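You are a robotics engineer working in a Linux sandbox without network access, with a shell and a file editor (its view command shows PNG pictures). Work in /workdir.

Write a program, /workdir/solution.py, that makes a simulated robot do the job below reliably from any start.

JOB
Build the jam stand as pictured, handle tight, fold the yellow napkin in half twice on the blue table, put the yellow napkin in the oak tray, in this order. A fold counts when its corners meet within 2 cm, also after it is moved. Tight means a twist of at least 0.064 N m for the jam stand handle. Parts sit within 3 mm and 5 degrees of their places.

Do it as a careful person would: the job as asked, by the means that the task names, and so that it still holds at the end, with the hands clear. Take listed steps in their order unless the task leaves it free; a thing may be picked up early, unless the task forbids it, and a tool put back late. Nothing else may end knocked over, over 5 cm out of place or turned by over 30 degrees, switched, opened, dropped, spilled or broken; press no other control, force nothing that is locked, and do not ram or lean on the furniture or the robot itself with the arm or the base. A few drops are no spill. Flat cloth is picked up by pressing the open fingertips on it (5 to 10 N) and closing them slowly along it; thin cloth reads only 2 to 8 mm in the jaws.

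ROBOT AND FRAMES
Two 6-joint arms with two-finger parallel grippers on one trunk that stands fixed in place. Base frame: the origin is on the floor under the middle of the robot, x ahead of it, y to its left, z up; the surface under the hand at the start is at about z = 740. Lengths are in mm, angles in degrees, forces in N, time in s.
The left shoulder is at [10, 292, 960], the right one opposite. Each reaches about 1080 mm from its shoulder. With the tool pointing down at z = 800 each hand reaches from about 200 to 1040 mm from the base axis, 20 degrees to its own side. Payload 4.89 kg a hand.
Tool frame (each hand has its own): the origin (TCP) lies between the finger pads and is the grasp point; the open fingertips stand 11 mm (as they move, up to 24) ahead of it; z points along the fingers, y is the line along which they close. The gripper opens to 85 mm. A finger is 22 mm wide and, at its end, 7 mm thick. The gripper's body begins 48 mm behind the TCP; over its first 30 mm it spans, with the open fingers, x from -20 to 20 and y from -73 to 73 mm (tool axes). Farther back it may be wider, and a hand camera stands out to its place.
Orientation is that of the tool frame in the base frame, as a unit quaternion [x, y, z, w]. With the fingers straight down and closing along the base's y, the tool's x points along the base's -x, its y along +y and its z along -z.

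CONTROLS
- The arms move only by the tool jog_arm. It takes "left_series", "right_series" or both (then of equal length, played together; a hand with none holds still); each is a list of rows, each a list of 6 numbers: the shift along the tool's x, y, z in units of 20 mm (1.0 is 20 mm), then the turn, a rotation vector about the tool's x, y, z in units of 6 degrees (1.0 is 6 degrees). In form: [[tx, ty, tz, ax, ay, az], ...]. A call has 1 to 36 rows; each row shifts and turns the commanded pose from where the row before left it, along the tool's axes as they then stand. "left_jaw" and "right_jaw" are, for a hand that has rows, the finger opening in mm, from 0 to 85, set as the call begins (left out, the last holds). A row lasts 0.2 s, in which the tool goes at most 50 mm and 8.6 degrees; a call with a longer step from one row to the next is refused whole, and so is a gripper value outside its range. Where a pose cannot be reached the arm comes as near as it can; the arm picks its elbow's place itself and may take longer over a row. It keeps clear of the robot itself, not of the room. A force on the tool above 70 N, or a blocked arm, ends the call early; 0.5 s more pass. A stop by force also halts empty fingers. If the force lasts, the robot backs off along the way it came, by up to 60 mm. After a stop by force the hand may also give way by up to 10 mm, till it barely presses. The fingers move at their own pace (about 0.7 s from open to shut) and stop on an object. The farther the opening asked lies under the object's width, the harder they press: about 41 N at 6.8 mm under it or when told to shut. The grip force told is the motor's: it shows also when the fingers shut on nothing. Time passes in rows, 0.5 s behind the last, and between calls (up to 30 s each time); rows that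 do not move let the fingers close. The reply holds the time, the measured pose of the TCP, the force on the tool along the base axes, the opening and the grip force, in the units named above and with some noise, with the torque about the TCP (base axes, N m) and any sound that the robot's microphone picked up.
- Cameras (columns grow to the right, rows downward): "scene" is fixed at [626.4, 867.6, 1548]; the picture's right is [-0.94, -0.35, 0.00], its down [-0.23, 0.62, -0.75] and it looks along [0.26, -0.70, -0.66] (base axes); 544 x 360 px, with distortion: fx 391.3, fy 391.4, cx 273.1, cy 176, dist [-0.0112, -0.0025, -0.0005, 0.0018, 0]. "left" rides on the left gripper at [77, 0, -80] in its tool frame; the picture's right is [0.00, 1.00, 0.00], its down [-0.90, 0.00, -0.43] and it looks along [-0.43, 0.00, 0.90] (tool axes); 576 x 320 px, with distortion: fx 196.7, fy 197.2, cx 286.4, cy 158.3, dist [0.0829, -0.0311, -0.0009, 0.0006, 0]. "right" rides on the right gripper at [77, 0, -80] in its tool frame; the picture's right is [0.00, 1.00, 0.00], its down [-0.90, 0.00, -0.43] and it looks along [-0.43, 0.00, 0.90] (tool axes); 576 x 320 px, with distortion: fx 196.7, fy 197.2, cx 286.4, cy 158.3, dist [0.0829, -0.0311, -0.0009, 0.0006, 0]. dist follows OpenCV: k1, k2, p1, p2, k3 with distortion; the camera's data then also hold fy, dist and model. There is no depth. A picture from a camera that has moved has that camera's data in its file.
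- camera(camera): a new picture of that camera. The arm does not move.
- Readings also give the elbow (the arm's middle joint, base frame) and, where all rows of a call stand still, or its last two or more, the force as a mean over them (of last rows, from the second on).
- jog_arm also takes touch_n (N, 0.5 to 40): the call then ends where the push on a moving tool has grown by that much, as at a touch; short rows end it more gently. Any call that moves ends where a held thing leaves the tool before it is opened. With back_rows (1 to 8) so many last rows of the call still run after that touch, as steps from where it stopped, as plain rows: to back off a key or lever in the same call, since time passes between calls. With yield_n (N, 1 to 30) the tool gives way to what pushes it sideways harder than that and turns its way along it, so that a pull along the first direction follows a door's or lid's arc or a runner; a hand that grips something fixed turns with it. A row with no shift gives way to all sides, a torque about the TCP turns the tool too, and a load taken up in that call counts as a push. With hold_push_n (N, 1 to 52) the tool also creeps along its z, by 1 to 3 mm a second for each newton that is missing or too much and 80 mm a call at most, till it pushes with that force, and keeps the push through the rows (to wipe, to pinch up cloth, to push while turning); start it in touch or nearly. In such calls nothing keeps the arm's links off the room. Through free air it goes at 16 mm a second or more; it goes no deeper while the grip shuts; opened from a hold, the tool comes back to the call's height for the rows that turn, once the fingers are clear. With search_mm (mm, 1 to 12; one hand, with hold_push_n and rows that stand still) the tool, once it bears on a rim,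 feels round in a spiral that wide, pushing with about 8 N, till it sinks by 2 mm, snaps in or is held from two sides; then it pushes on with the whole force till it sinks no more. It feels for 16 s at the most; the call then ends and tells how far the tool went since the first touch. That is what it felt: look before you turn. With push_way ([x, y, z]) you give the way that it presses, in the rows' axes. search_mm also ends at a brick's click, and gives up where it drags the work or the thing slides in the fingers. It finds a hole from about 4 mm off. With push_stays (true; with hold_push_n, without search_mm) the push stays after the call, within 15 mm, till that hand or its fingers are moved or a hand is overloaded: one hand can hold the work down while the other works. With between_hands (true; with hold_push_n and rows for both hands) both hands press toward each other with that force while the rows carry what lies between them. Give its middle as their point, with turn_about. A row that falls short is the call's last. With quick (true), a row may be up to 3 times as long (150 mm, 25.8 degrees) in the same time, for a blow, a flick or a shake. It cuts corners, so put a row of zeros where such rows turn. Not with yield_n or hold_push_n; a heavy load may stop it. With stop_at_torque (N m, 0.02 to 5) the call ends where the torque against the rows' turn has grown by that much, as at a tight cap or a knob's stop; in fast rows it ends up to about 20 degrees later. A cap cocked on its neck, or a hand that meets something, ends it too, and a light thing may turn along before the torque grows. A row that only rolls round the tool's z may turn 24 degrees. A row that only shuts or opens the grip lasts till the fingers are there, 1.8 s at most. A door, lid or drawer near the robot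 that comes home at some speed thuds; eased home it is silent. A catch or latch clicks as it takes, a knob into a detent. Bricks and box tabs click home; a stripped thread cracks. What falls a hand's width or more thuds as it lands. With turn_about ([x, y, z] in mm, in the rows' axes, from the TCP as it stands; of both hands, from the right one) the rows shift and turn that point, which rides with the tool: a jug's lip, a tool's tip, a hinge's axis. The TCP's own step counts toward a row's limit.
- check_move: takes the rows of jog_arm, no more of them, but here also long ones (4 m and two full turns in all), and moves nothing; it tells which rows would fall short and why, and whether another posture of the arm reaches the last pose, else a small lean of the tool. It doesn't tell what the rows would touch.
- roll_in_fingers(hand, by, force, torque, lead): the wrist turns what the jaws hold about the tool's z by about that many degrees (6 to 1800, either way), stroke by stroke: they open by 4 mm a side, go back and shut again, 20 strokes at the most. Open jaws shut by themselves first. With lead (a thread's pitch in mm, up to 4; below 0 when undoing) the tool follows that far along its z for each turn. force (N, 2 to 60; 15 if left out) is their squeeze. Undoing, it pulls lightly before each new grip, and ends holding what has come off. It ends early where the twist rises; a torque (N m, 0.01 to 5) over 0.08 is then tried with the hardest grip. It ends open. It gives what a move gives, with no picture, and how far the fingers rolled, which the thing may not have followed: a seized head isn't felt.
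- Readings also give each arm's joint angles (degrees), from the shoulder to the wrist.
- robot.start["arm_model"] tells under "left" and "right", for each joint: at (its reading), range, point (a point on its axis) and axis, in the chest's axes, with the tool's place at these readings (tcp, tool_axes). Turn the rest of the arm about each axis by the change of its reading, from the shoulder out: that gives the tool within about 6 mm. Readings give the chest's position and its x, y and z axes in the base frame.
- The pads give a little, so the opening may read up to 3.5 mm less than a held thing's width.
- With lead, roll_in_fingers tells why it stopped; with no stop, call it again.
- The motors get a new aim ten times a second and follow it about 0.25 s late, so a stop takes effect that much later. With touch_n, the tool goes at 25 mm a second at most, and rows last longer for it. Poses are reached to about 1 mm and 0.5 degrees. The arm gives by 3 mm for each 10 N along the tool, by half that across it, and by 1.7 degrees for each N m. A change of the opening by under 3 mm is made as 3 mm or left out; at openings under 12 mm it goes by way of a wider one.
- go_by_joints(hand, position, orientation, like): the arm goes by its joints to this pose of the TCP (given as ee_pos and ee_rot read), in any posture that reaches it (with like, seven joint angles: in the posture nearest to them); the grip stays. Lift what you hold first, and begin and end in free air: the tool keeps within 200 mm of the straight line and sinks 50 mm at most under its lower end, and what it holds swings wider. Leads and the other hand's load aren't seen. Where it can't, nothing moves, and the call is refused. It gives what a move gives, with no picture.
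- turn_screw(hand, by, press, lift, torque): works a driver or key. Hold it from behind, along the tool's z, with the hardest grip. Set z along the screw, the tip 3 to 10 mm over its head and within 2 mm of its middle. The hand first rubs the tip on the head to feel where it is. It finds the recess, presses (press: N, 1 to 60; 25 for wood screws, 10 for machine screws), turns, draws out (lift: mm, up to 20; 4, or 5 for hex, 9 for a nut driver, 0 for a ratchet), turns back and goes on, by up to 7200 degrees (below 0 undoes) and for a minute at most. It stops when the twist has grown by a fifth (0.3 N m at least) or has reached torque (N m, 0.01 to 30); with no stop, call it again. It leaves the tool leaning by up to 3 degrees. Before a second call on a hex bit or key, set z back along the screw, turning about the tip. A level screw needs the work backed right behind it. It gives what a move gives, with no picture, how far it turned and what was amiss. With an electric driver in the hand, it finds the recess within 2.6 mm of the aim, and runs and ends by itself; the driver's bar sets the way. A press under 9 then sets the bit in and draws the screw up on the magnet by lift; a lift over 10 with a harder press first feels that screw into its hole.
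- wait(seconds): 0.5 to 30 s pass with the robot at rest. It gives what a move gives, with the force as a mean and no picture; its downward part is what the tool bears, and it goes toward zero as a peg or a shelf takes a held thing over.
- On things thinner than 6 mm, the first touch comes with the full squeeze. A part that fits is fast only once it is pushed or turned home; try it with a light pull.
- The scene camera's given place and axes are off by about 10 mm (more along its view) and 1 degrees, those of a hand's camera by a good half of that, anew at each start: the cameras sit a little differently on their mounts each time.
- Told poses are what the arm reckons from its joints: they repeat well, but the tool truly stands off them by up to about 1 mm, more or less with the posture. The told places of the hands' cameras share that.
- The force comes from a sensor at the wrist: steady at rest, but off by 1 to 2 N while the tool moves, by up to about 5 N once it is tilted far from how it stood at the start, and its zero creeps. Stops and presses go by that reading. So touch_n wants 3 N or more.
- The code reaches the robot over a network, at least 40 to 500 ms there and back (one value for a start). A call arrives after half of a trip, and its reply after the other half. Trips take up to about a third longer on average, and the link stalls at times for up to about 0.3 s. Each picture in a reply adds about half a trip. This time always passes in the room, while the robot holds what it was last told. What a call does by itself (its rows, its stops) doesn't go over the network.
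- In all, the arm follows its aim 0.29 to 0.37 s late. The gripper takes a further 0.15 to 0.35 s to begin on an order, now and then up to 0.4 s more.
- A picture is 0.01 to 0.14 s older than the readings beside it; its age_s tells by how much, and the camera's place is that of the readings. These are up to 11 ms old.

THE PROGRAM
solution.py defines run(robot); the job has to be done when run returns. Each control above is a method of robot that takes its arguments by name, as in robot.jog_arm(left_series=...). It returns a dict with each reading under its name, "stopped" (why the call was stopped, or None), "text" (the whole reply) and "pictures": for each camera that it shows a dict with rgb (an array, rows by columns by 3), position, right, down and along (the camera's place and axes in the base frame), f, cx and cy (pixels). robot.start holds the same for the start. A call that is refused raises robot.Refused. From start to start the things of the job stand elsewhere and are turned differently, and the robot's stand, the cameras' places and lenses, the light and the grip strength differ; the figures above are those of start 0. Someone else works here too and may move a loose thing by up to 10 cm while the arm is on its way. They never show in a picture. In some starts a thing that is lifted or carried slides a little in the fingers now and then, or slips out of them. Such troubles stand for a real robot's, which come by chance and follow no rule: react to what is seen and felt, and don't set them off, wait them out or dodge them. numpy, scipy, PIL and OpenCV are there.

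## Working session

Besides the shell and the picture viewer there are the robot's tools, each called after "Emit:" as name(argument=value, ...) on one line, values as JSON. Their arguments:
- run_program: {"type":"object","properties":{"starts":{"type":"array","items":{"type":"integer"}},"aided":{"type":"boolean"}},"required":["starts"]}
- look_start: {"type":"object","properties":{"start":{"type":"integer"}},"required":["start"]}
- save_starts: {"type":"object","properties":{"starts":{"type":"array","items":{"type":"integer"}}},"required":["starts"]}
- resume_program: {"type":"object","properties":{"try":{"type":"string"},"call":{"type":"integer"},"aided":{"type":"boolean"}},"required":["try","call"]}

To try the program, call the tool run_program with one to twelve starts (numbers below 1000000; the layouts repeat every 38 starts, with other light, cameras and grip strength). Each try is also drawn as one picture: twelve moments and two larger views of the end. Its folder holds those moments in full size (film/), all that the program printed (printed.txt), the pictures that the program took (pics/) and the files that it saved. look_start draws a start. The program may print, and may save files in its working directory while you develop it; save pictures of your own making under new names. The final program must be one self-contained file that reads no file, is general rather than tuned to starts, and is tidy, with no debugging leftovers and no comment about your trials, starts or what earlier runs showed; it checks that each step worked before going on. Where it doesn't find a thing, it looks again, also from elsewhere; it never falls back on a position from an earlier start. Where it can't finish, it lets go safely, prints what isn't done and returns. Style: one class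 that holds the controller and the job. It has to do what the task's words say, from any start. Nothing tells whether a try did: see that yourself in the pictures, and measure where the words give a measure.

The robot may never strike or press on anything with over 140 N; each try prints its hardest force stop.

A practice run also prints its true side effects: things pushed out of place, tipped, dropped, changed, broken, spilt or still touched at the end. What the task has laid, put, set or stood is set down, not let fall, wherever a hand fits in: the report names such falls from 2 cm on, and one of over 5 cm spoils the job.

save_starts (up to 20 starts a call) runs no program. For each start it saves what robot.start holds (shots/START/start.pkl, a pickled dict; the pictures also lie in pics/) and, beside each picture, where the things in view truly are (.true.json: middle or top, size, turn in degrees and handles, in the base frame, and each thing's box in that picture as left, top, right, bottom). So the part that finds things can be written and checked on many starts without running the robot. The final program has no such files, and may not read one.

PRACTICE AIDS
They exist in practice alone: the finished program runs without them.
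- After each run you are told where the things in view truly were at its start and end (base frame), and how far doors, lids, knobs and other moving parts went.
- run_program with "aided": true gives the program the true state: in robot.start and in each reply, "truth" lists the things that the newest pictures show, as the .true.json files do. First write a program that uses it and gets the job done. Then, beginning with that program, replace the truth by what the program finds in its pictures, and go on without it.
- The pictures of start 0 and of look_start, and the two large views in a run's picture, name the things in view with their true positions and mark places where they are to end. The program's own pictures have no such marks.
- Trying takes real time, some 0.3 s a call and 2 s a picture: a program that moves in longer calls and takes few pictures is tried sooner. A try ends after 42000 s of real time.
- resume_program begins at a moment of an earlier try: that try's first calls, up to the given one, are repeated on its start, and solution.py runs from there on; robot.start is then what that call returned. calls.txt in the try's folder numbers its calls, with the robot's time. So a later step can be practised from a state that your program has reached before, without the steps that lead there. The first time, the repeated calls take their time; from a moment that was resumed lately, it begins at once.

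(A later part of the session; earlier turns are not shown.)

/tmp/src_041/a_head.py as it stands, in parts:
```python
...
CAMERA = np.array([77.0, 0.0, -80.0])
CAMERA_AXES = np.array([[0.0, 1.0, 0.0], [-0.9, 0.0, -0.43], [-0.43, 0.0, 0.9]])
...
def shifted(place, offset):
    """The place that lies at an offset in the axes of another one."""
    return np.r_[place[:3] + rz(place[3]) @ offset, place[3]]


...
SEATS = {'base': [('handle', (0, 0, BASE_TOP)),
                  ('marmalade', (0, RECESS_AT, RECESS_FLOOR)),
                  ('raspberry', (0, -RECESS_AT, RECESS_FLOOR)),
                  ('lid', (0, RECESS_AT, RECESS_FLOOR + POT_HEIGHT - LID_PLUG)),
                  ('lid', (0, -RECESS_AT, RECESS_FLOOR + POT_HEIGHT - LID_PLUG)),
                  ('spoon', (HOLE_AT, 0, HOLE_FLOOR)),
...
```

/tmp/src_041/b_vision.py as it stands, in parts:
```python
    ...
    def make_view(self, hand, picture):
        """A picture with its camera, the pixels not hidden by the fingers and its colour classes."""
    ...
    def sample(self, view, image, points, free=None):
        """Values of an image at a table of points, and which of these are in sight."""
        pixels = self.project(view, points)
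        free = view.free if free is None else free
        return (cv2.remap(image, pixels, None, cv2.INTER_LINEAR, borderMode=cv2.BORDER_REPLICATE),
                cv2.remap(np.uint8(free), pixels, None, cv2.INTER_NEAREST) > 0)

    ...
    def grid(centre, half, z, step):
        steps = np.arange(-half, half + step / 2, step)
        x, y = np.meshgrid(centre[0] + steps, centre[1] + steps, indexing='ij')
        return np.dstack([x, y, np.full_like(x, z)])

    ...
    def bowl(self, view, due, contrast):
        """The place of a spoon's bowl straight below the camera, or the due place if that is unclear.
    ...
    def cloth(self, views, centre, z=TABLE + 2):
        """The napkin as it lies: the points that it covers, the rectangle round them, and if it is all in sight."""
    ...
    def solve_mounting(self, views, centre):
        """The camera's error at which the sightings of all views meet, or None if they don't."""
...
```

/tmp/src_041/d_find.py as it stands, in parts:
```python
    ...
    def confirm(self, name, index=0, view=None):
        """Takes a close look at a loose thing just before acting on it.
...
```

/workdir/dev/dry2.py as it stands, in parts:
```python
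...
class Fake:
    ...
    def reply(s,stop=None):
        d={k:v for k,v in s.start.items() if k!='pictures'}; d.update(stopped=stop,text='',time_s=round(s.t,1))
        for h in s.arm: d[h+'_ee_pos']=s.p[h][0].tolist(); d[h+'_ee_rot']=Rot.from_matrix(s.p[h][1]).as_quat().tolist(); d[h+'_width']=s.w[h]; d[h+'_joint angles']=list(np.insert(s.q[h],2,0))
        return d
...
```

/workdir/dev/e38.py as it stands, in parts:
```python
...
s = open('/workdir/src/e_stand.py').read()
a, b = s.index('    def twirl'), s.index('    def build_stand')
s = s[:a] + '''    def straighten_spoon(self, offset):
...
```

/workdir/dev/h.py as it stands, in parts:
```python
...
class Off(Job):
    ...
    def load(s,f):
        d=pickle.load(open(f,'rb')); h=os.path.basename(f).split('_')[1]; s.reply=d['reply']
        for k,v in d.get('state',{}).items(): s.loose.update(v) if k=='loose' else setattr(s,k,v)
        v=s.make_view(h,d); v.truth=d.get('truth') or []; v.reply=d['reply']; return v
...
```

View /workdir/runs/042_start3032/film.png

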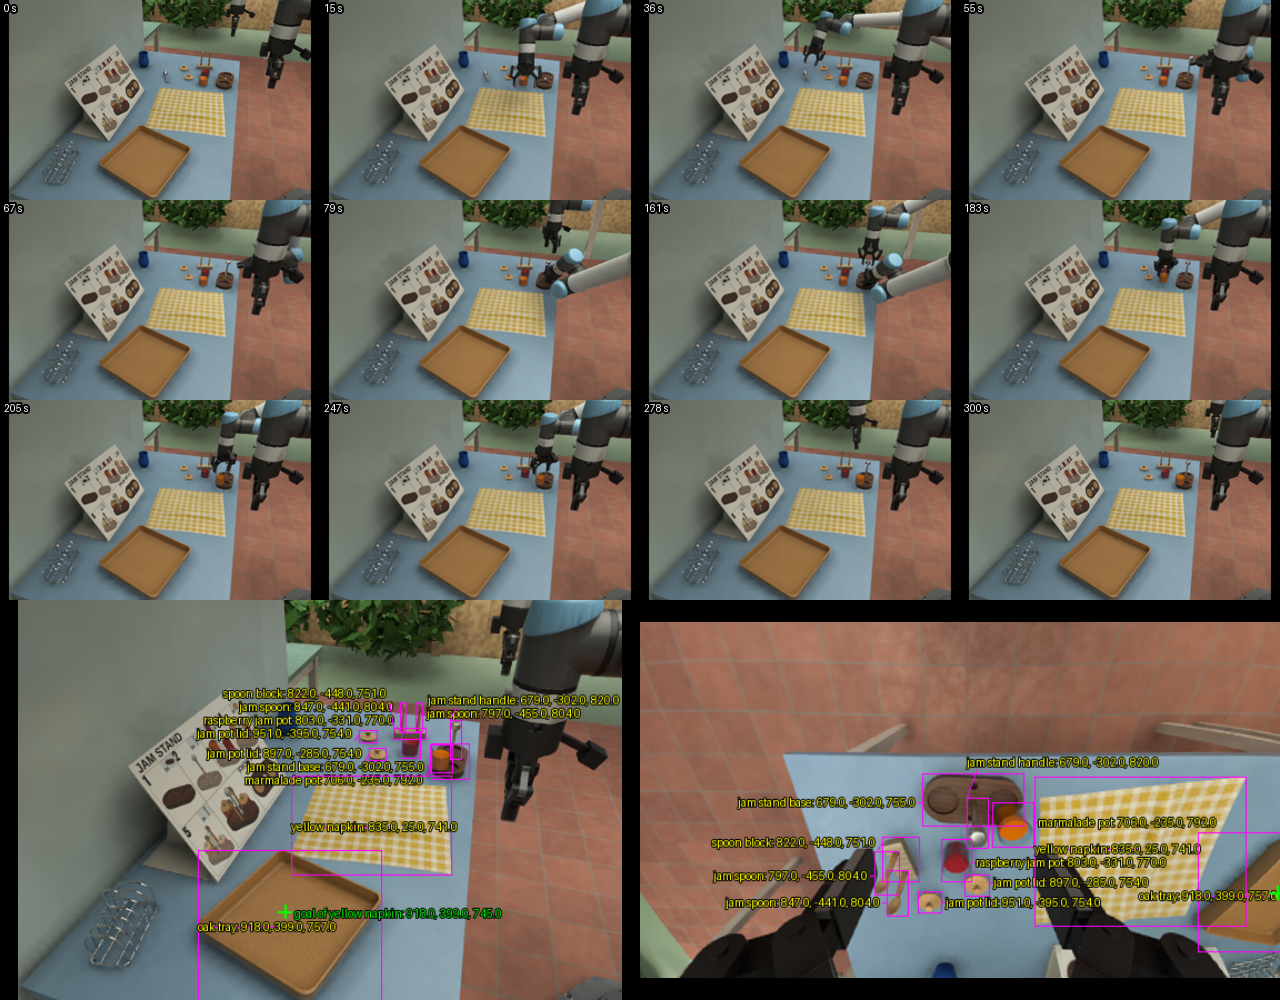

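```bash
cd /workdir; cat > dev/v47.py <<'E'
import sys,glob,numpy as np
from PIL import Image, ImageDraw
d=glob.glob('/workdir/runs/'+sys.argv[1])[0]
calls=[l.split() for l in open(d+'/calls.txt')]
cams=[int(c[0]) for c in calls if c[3]=='camera']
pics=[f for f in sorted(glob.glob(d+'/pics/*.png')) if '/000_' not in f]
lo,hi=int(sys.argv[2]),int(sys.argv[3]); ims=[]
for c,f in zip(cams,pics):
    if lo<=c<=hi:
        im=Image.open(f).convert('RGB'); ImageDraw.Draw(im).text((3,305),'call %d %s'%(c,f[-13:]),fill=(255,255,0)); ims.append(np.array(im))
n=int(sys.argv[5]) if len(sys.argv)>5 else 3
while len(ims)%n: ims.append(ims[0]*0)
Image.fromarray(np.vstack([np.hstack(ims[i:i+n]) for i in range(0,len(ims),n)])).save(sys.argv[4]); print(len(ims))
E
python dev/v47.py 042_start3032 45 67 /tmp/a.png; tail -45 runs/042_start3024/calls.txt | head -0; grep -n camera runs/042_start3024/calls.txt | awk '{printf "%s@%s ", $1,$2}'; echo; grep go_by runs/042_start3024/calls.txt; echo; grep -n camera runs/042_start3029/calls.txt | awk '{printf "%s@%s ", $1,$2}'; cat dev/h.py
```

```text
9
2:2@4.3 4:4@7.5 6:6@10.7 8:8@13.0 10:10@16.2 12:12@19.5 15:15@27.9 17:17@40.3 28:28@63.9 30:30@78.0 32:32@85.4 38:38@101.0 48:48@122.4 50:50@125.7 60:60@227.8 62:62@231.7 67:67@243.7 74:74@255.3 76:76@259.9 78:78@263.8 83:83@277.6 94:94@294.5 96:96@299.2 98:98@303.4 103:103@316.1 108:108@324.3 110:110@329.7 112:112@334.0 117:117@347.1 122:122@355.4 124:124@360.9 126:126@364.4 128:128@367.8 133:133@380.0 138:138@389.2 140:140@393.4 142:142@397.8 144:144@403.5 149:149@418.7 154:154@428.3 156:156@432.6 158:158@435.6 160:160@438.3 162:162@441.2 164:164@443.4 166:166@446.6 168:168@448.6 170:170@451.9 172:172@455.1 175:175@464.0 176:176@464.2 187:187@493.0 200:200@527.4 202:202@530.0 211:211@544.3 218:218@562.6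 
26 59.7 s go_by_joints

2:2@3.0 4:4@4.9 6:6@8.0 8:8@9.8 10:10@12.8 12:12@15.9 15:15@24.2 17:17@35.6 23:23@51.3 35:35@74.8 37:37@77.9 47:47@177.2 49:49@181.0 54:54@192.3 61:61@203.0 63:63@207.4 65:65@211.1 70:70@222.1 83:83@241.3 85:85@245.7 87:87@249.6 92:92@261.8 97:97@269.4 99:99@274.6 101:101@278.5 106:106@291.8 111:111@299.2 113:113@304.4 115:115@307.7 117:117@311.2 122:122@322.1 127:127@330.8 129:129@334.2 131:131@337.5 133:133@341.2 138:138@355.4 143:143@364.2 145:145@368.1 147:147@371.0 149:149@373.5 151:151@376.2 153:153@378.1 155:155@381.2 157:157@383.1 159:159@386.1 161:161@389.1 164:164@399.0 165:165@399.1 176:176@426.7 189:189@459.4 191:191@461.7 200:200@474.9 207:207@492.8 """offline harness"""
import sys, pickle, glob, numpy as np, os
sys.path.insert(0,'/workdir/dev')
np.set_printoptions(precision=2, suppress=True, linewidth=200)
src=''.join(open(f).read() for f in sorted(glob.glob(os.environ.get('SRC','/workdir/src')+'/[a-y]_*.py')))
exec(compile(src,'job','exec'), globals())
FIX=pickle.load(open('/workdir/dev/fix.pkl','rb'))
class _R:
    start=pickle.load(open('/workdir/shots/0/start.pkl','rb'))
class Off(Job):
    def __init__(s): Job.__init__(s,_R)
    def load(s,f):
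        d=pickle.load(open(f,'rb')); h=os.path.basename(f).split('_')[1]; s.reply=d['reply']
        for k,v in d.get('state',{}).items(): s.loose.update(v) if k=='loose' else setattr(s,k,v)
        v=s.make_view(h,d); v.truth=d.get('truth') or []; v.reply=d['reply']; return v
def job(s):
    j=Off(); j.mounting={h:FIX[s,h] for h in HANDS}; j.load(f'/workdir/runs/017_start{s}/p01_right_cal.pkl'); j.load(f'/workdir/runs/017_start{s}/p09_left_cal.pkl'); return j
NAMES = dict(base='jam stand base', block='spoon block', lid='jam pot lid', marmalade='marmalade pot', raspberry='raspberry jam pot', handle='jam stand handle', tray='napkin tray', spoon='jam spoon')
NAMES.update({'lying ' + k: v for k, v in NAMES.items()})
def true(T,k):
    out=[]
    for t in T:
        if t['name']==NAMES[k]:
            if k.startswith('lying')!=(t.get('tilt',0)>45): continue
            c=t.get('centre',t.get('top')); z=740 if k=='tray' or k.startswith('lying') else t['foot_top_z'][0]
            out.append(np.r_[c[:2],z,t['yaw']+90])
    return out
def draw(j,v,items,scale=3):
    im=cv2.resize(v.rgb.astype(np.uint8),None,fx=scale,fy=scale,interpolation=cv2.INTER_CUBIC)
    for n,p in items:
        for u in j.project(v,j.outline(v,j.placed(SHAPES[n].bodies,p))[0]): cv2.circle(im,tuple(int(x) for x in (u+.5)*scale),1,(0,255,0),-1)
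    cs,_=cv2.findContours(np.uint8(~v.free),0,1); cv2.drawContours(im,[c*scale for c in cs],-1,(255,0,255),1)
    return im
```

View /tmp/a.png

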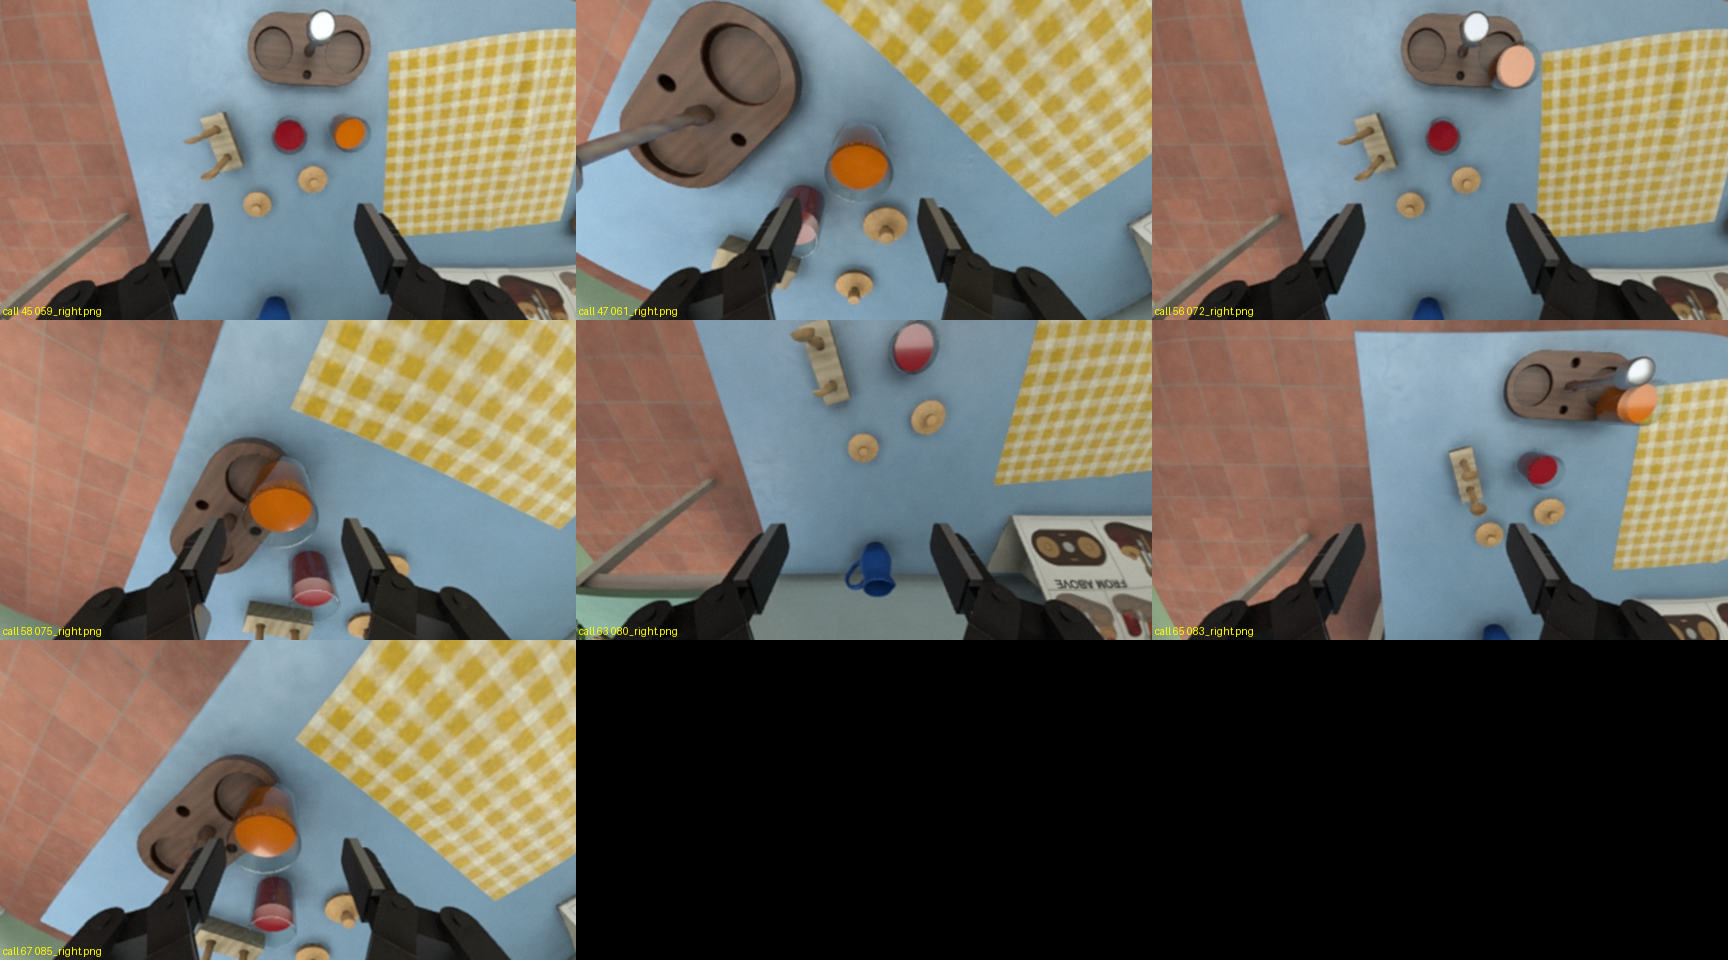

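View /workdir/runs/042_start3029/film.png

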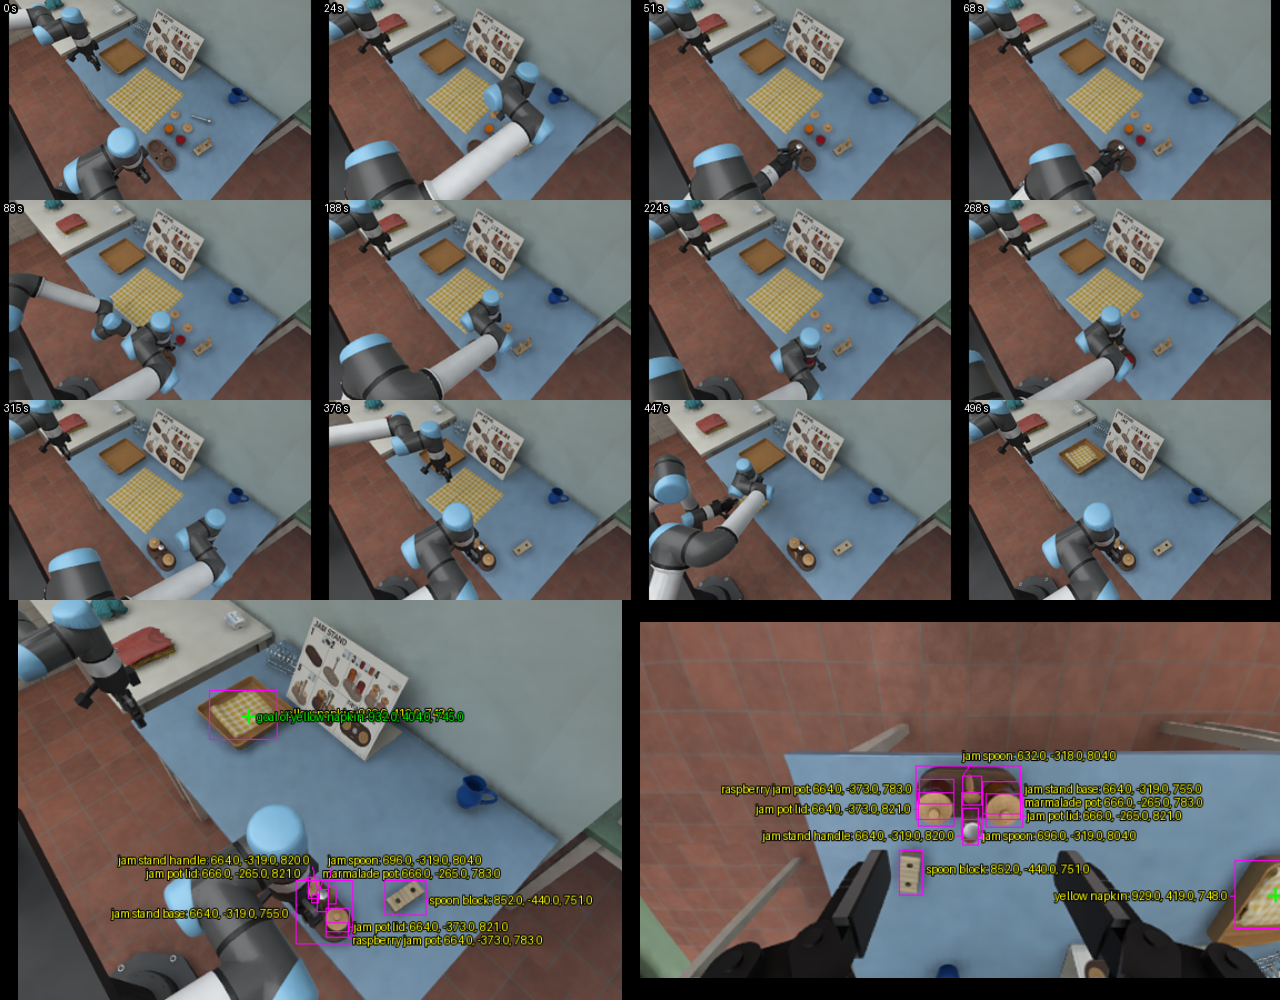

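```bash
cd /workdir; python dev/v47.py 042_start3029 164 210 /tmp/a.png 3; python dev/v47.py 042_start3024 124 161 /tmp/b.png 3; sed -n 160,210p runs/042_start3029/calls.txt | tr '\n' ';'
```

```text
9
15
160 389.1 s jog_arm;161 389.1 s camera;162 392.1 s jog_arm;163 399.0 s jog_arm;164 399.0 s camera;165 399.1 s camera;166 402.1 s jog_arm;167 403.6 s jog_arm;168 406.5 s jog_arm;169 408.0 s jog_arm;170 409.5 s jog_arm;171 414.2 s jog_arm;172 419.8 s jog_arm;173 421.6 s jog_arm;174 423.4 s jog_arm;175 426.6 s jog_arm;176 426.7 s camera;177 430.8 s jog_arm;178 433.9 s jog_arm;179 435.6 s jog_arm;180 436.9 s jog_arm;181 438.8 s jog_arm;182 439.7 s jog_arm;183 447.2 s jog_arm;184 448.9 s jog_arm;185 451.4 s jog_arm;186 453.1 s jog_arm;187 456.0 s jog_arm;188 459.3 s jog_arm;189 459.4 s camera;190 461.7 s jog_arm;191 461.7 s camera;192 463.1 s jog_arm;193 465.0 s jog_arm;194 466.7 s jog_arm;195 468.0 s jog_arm;196 469.9 s jog_arm;197 470.8 s jog_arm;198 473.7 s jog_arm;199 474.8 s jog_arm;200 474.9 s camera;201 482.4 s jog_arm;202 484.1 s jog_arm;203 485.2 s jog_arm;204 487.9 s jog_arm;205 491.2 s jog_arm;206 492.8 s jog_arm;207 492.8 s camera;208 495.9 s jog_arm;
```

View /tmp/a.png

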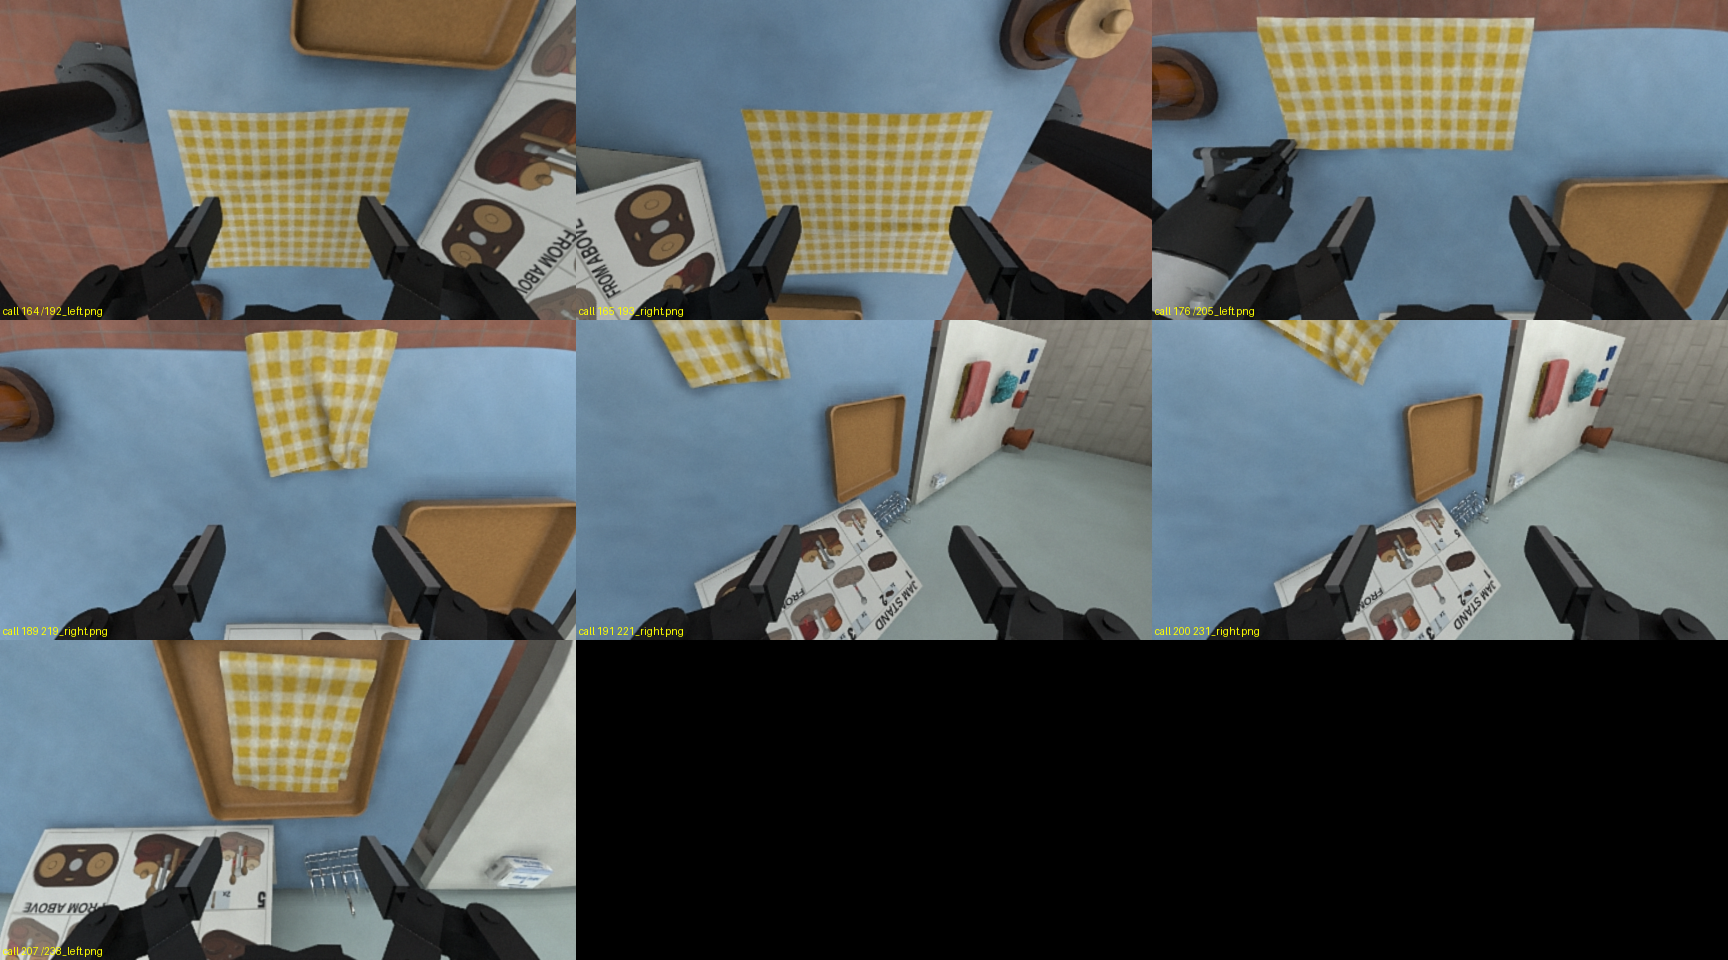

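View /tmp/b.png

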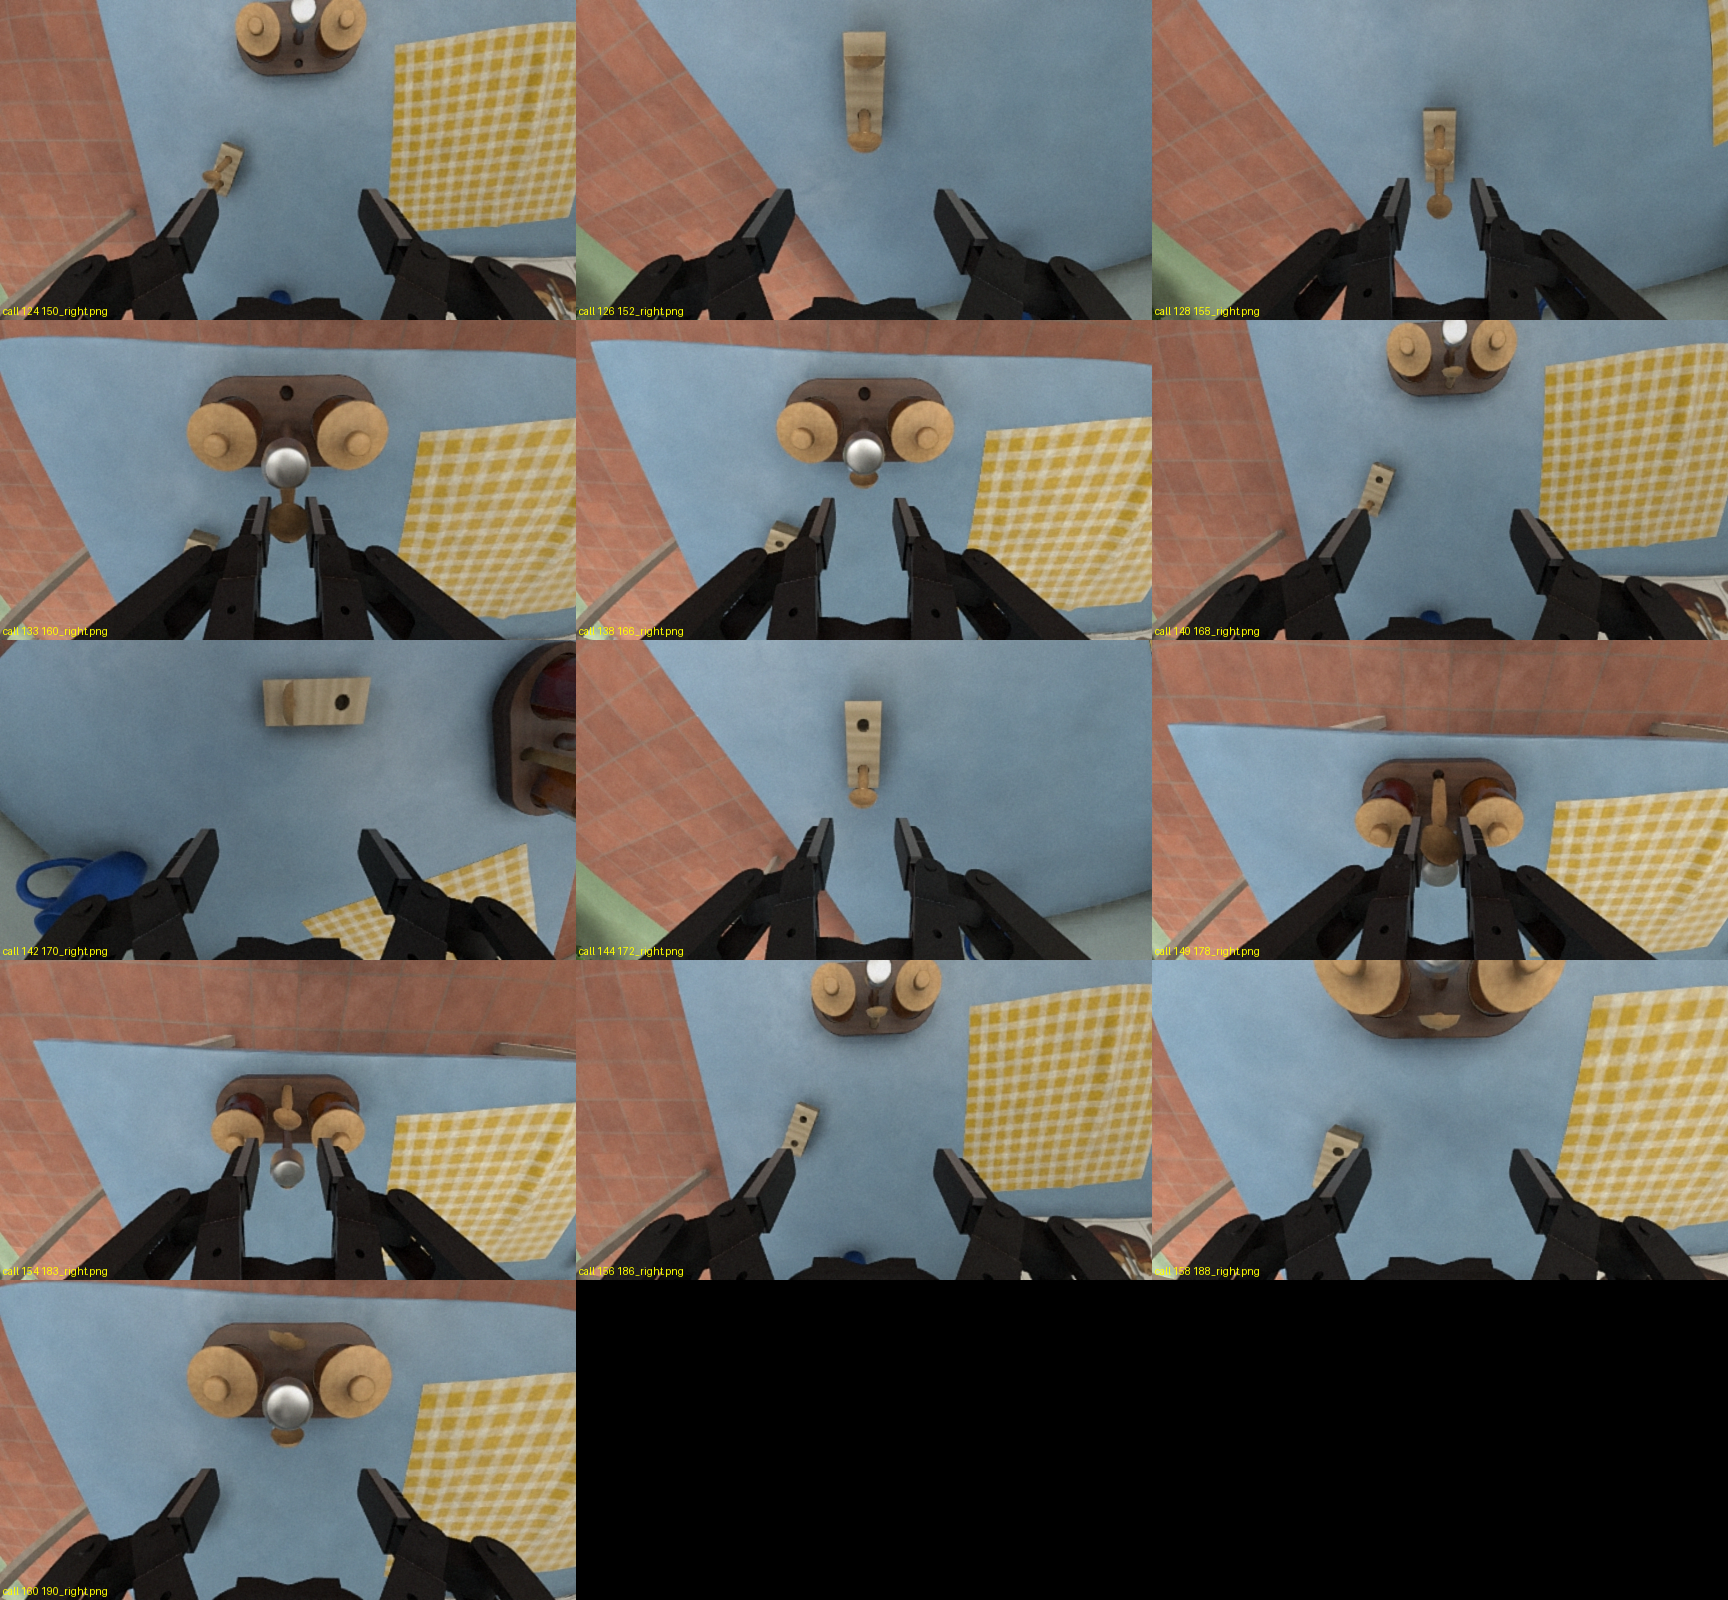

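```bash
cd /workdir
cat runs/042_start3024/pics/190_right.json; echo
cat > dev/hc.py <<'E'
"""offline views from clean runs"""
from h import *
import json
from PIL import Image
class Clean(Off):
    def __init__(s, run):
        Off.__init__(s); s.d=glob.glob('/workdir/runs/'+run)[0]
        calls=[l.split() for l in open(s.d+'/calls.txt')]
        cams=[int(c[0]) for c in calls if c[3]=='camera']
        pics=[f for f in sorted(glob.glob(s.d+'/pics/*.png')) if '/000_' not in f]
        s.pics=dict(zip(cams,pics))
    def at(s, call, width=85):
        f=s.pics[call]; hand=f[:-4].split('_')[-1]; d=json.load(open(f[:-3]+'json')); d['rgb']=np.array(Image.open(f).convert('RGB'))
        A=np.array([d[k] for k in ('right','down','along')]).T
        R=Rotation.from_matrix(A@CAMERA_AXES).as_matrix(); p=np.array(d['position'])-R@CAMERA
        s.reply=dict(s.reply); s.reply.update({hand+'_ee_pos':p,hand+'_ee_rot':Rotation.from_matrix(R).as_quat(),hand+'_width':width})
        return s.make_view(hand,d)
    def cal(s, hand='right'):
        calls=[c for c,f in s.pics.items() if hand in f.split('/')[-1]][:6]
        views=[s.at(c) for c in calls]; n=s.cloth(views[:1],(830,0)); s.mounting[hand]=s.solve_mounting(views,n.centre); return views
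E
cat > dev/v48.py <<'E'
from hc import *
j=Clean('042_start3024'); j.cal(); print(j.mounting)
j.riders={'base':list(SEATS['base']),'block':[]}
j.loose['base']=[np.array([672,-326,740,3.])]
out=[]
for call,off in ((158,(32,0,6)),(160,(-32,0,6))):
    v=j.at(call); due=shifted(j.confirm('base',view=v),off); print(due, j.bowl(v,due,'glow'))
    points=j.grid(due,30,due[2]+99,0.25); image=cv2.GaussianBlur(j.sample(v,v.contrasts['glow'],points)[0],(0,0),2)
    near=np.linalg.norm(points[...,:2]-due[:2],axis=2)<14
    peak=np.unravel_index((cv2.GaussianBlur(image,(0,0),8)*near).argmax(),image.shape); print(peak,image[peak])
    for level in np.linspace(np.percentile(image,75),image[peak],30):
        labels=cv2.connectedComponents(np.uint8(image>=level))[1]; patch=points[labels==labels[peak]][:,:2]
        across,along=(patch@np.linalg.eigh(np.cov(patch.T,bias=True))[1]).T
        print('%.2f %.1f %.1f'%(level,np.ptp(along),np.ptp(across)),end=' | ')
    print()
    rgb=j.sample(v,v.rgb,points)[0]
    out.append(np.hstack([np.uint8(np.clip(rgb*1.5,0,255)),np.uint8(np.dstack([np.clip((image-image.min())/np.ptp(image)*255,0,255)]*3))]))
Image.fromarray(np.vstack(out)).resize((964,964)).save('/tmp/a.png')
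E
cd dev; python v48.py
```

```text
{"position": [637.9, -326.4, 972.2], "right": [-0.0467, 0.9989, -0.0054], "down": [0.903, 0.0446, 0.4272], "along": [0.4269, 0.015, -0.9041], "f": 196.7, "cx": 286.4, "cy": 158.3, "fy": 197.2, "dist": [0.0829, -0.0311, -0.0009, 0.0006, 0], "model": "radial", "age_s": 0.033}
{'left': array([0., 0., 0., 0., 0., 0.]), 'right': array([ 0.21,  3.8 , -4.29, -0.45, -0.43,  0.14])}
[ 703.55 -324.36  746.      2.77] [ 701.63 -323.99  746.      2.62]
(np.int64(112), np.int64(126)) 0.72888434
0.34 43.3 13.6 | 0.35 43.0 12.9 | 0.37 24.8 10.6 | 0.38 24.3 9.8 | 0.39 24.3 9.6 | 0.41 24.1 9.3 | 0.42 23.6 9.3 | 0.43 23.6 8.8 | 0.45 23.3 8.6 | 0.46 23.1 8.5 | 0.47 22.8 8.3 | 0.49 22.6 7.9 | 0.50 22.1 7.8 | 0.51 21.8 7.6 | 0.53 21.6 7.4 | 0.54 21.1 7.3 | 0.55 20.8 6.9 | 0.57 20.3 6.9 | 0.58 19.6 6.6 | 0.59 19.0 6.6 | 0.61 18.5 6.1 | 0.62 17.5 5.9 | 0.64 16.8 5.8 | 0.65 15.8 5.3 | 0.66 15.0 5.0 | 0.68 14.2 4.5 | 0.69 13.5 4.2 | 0.70 12.7 3.5 | 0.72 11.2 2.7 | 0.73 9.5 2.0 | 
[ 639.26 -327.05  746.      2.59] [ 639.26 -327.05  746.      2.59]
(np.int64(115), np.int64(124)) 0.64707667
0.54 20.5 6.3 | 0.55 20.5 6.3 | 0.55 20.2 6.2 | 0.55 20.2 6.2 | 0.56 20.0 6.2 | 0.56 19.8 6.0 | 0.56 19.8 6.0 | 0.57 19.7 5.9 | 0.57 19.5 5.9 | 0.57 19.4 5.8 | 0.58 19.1 5.8 | 0.58 19.0 5.6 | 0.59 18.8 5.5 | 0.59 18.7 5.5 | 0.59 18.5 5.4 | 0.60 18.0 5.2 | 0.60 17.7 5.1 | 0.60 17.4 5.0 | 0.61 17.2 4.9 | 0.61 16.9 4.7 | 0.61 16.6 4.6 | 0.62 16.4 4.6 | 0.62 16.1 4.4 | 0.63 15.8 4.3 | 0.63 15.6 4.0 | 0.63 15.3 3.9 | 0.64 15.3 3.7 | 0.64 14.8 3.5 | 0.64 8.1 2.6 | 0.65 7.4 2.3 | 
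```

View /tmp/a.png

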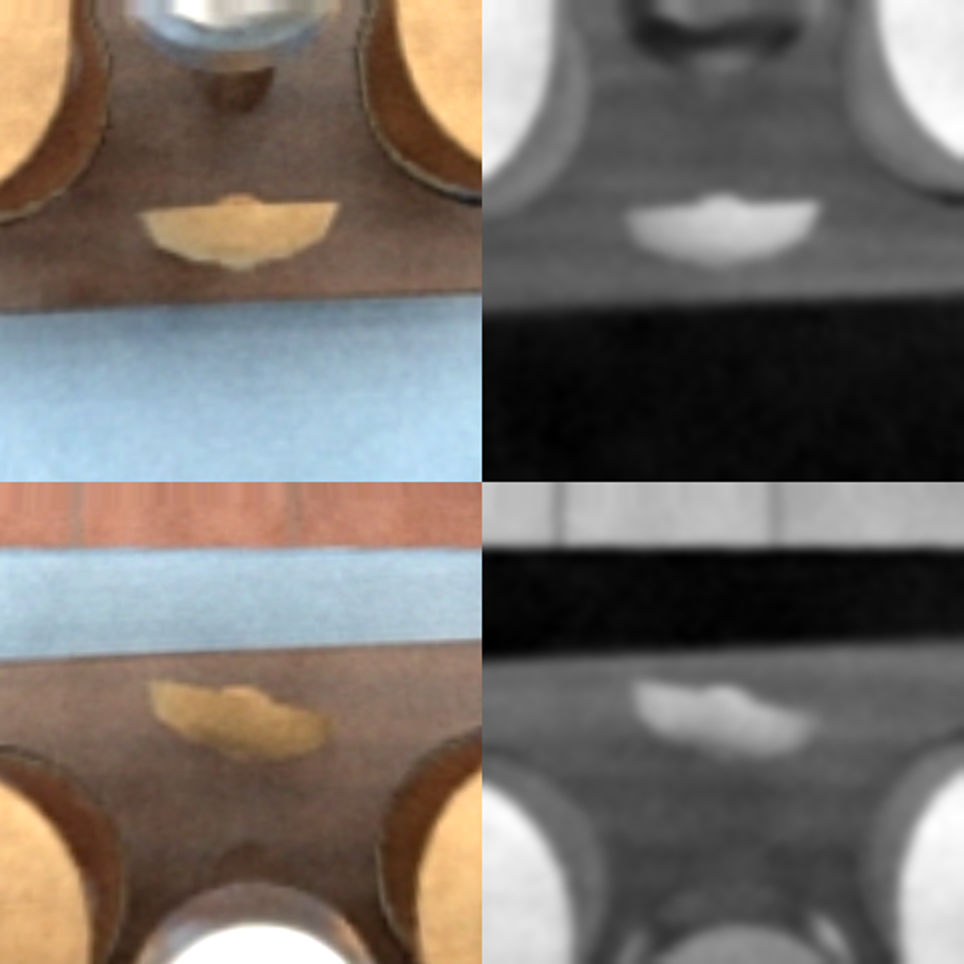

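```bash
cd /workdir/dev; cat > v49.py <<'E'
from hc import *
from PIL import ImageDraw
rows=[]
for s in sys.argv[1:]:
    j=Clean(s); j.cal('right'); j.cal('left')
    L=[c for c,f in j.pics.items() if 'left' in f.split('/')[-1]]; Rr=[c for c,f in j.pics.items() if 'right' in f.split('/')[-1]]
    c1=[c for c in L if c<Rr[-3]][-1]; c2=[c for c in Rr if c>c1][0]
    row=[]
    for c,centre,half in ((c1,(700,20),200),(c2,(680,110),130),(L[-1],None,140)):
        v=j.at(c)
        if centre is None: centre=j.cloth([v],(880,400),748).centre
        pts=j.grid(centre,half,745,half/240)[::-1,::-1]
        im=Image.fromarray(np.uint8(np.clip(j.sample(v,v.rgb,np.ascontiguousarray(pts))[0]*1.2,0,255))).resize((480,480)); ImageDraw.Draw(im).text((3,3),'%s call %d'%(s,c),fill=(255,0,0)); row.append(np.array(im))
    rows.append(np.hstack(row))
Image.fromarray(np.vstack(rows)).save('/tmp/a.png')
E
python v49.py 042_start3029 042_start3028 042_start3025
```

```text
(no output)
```

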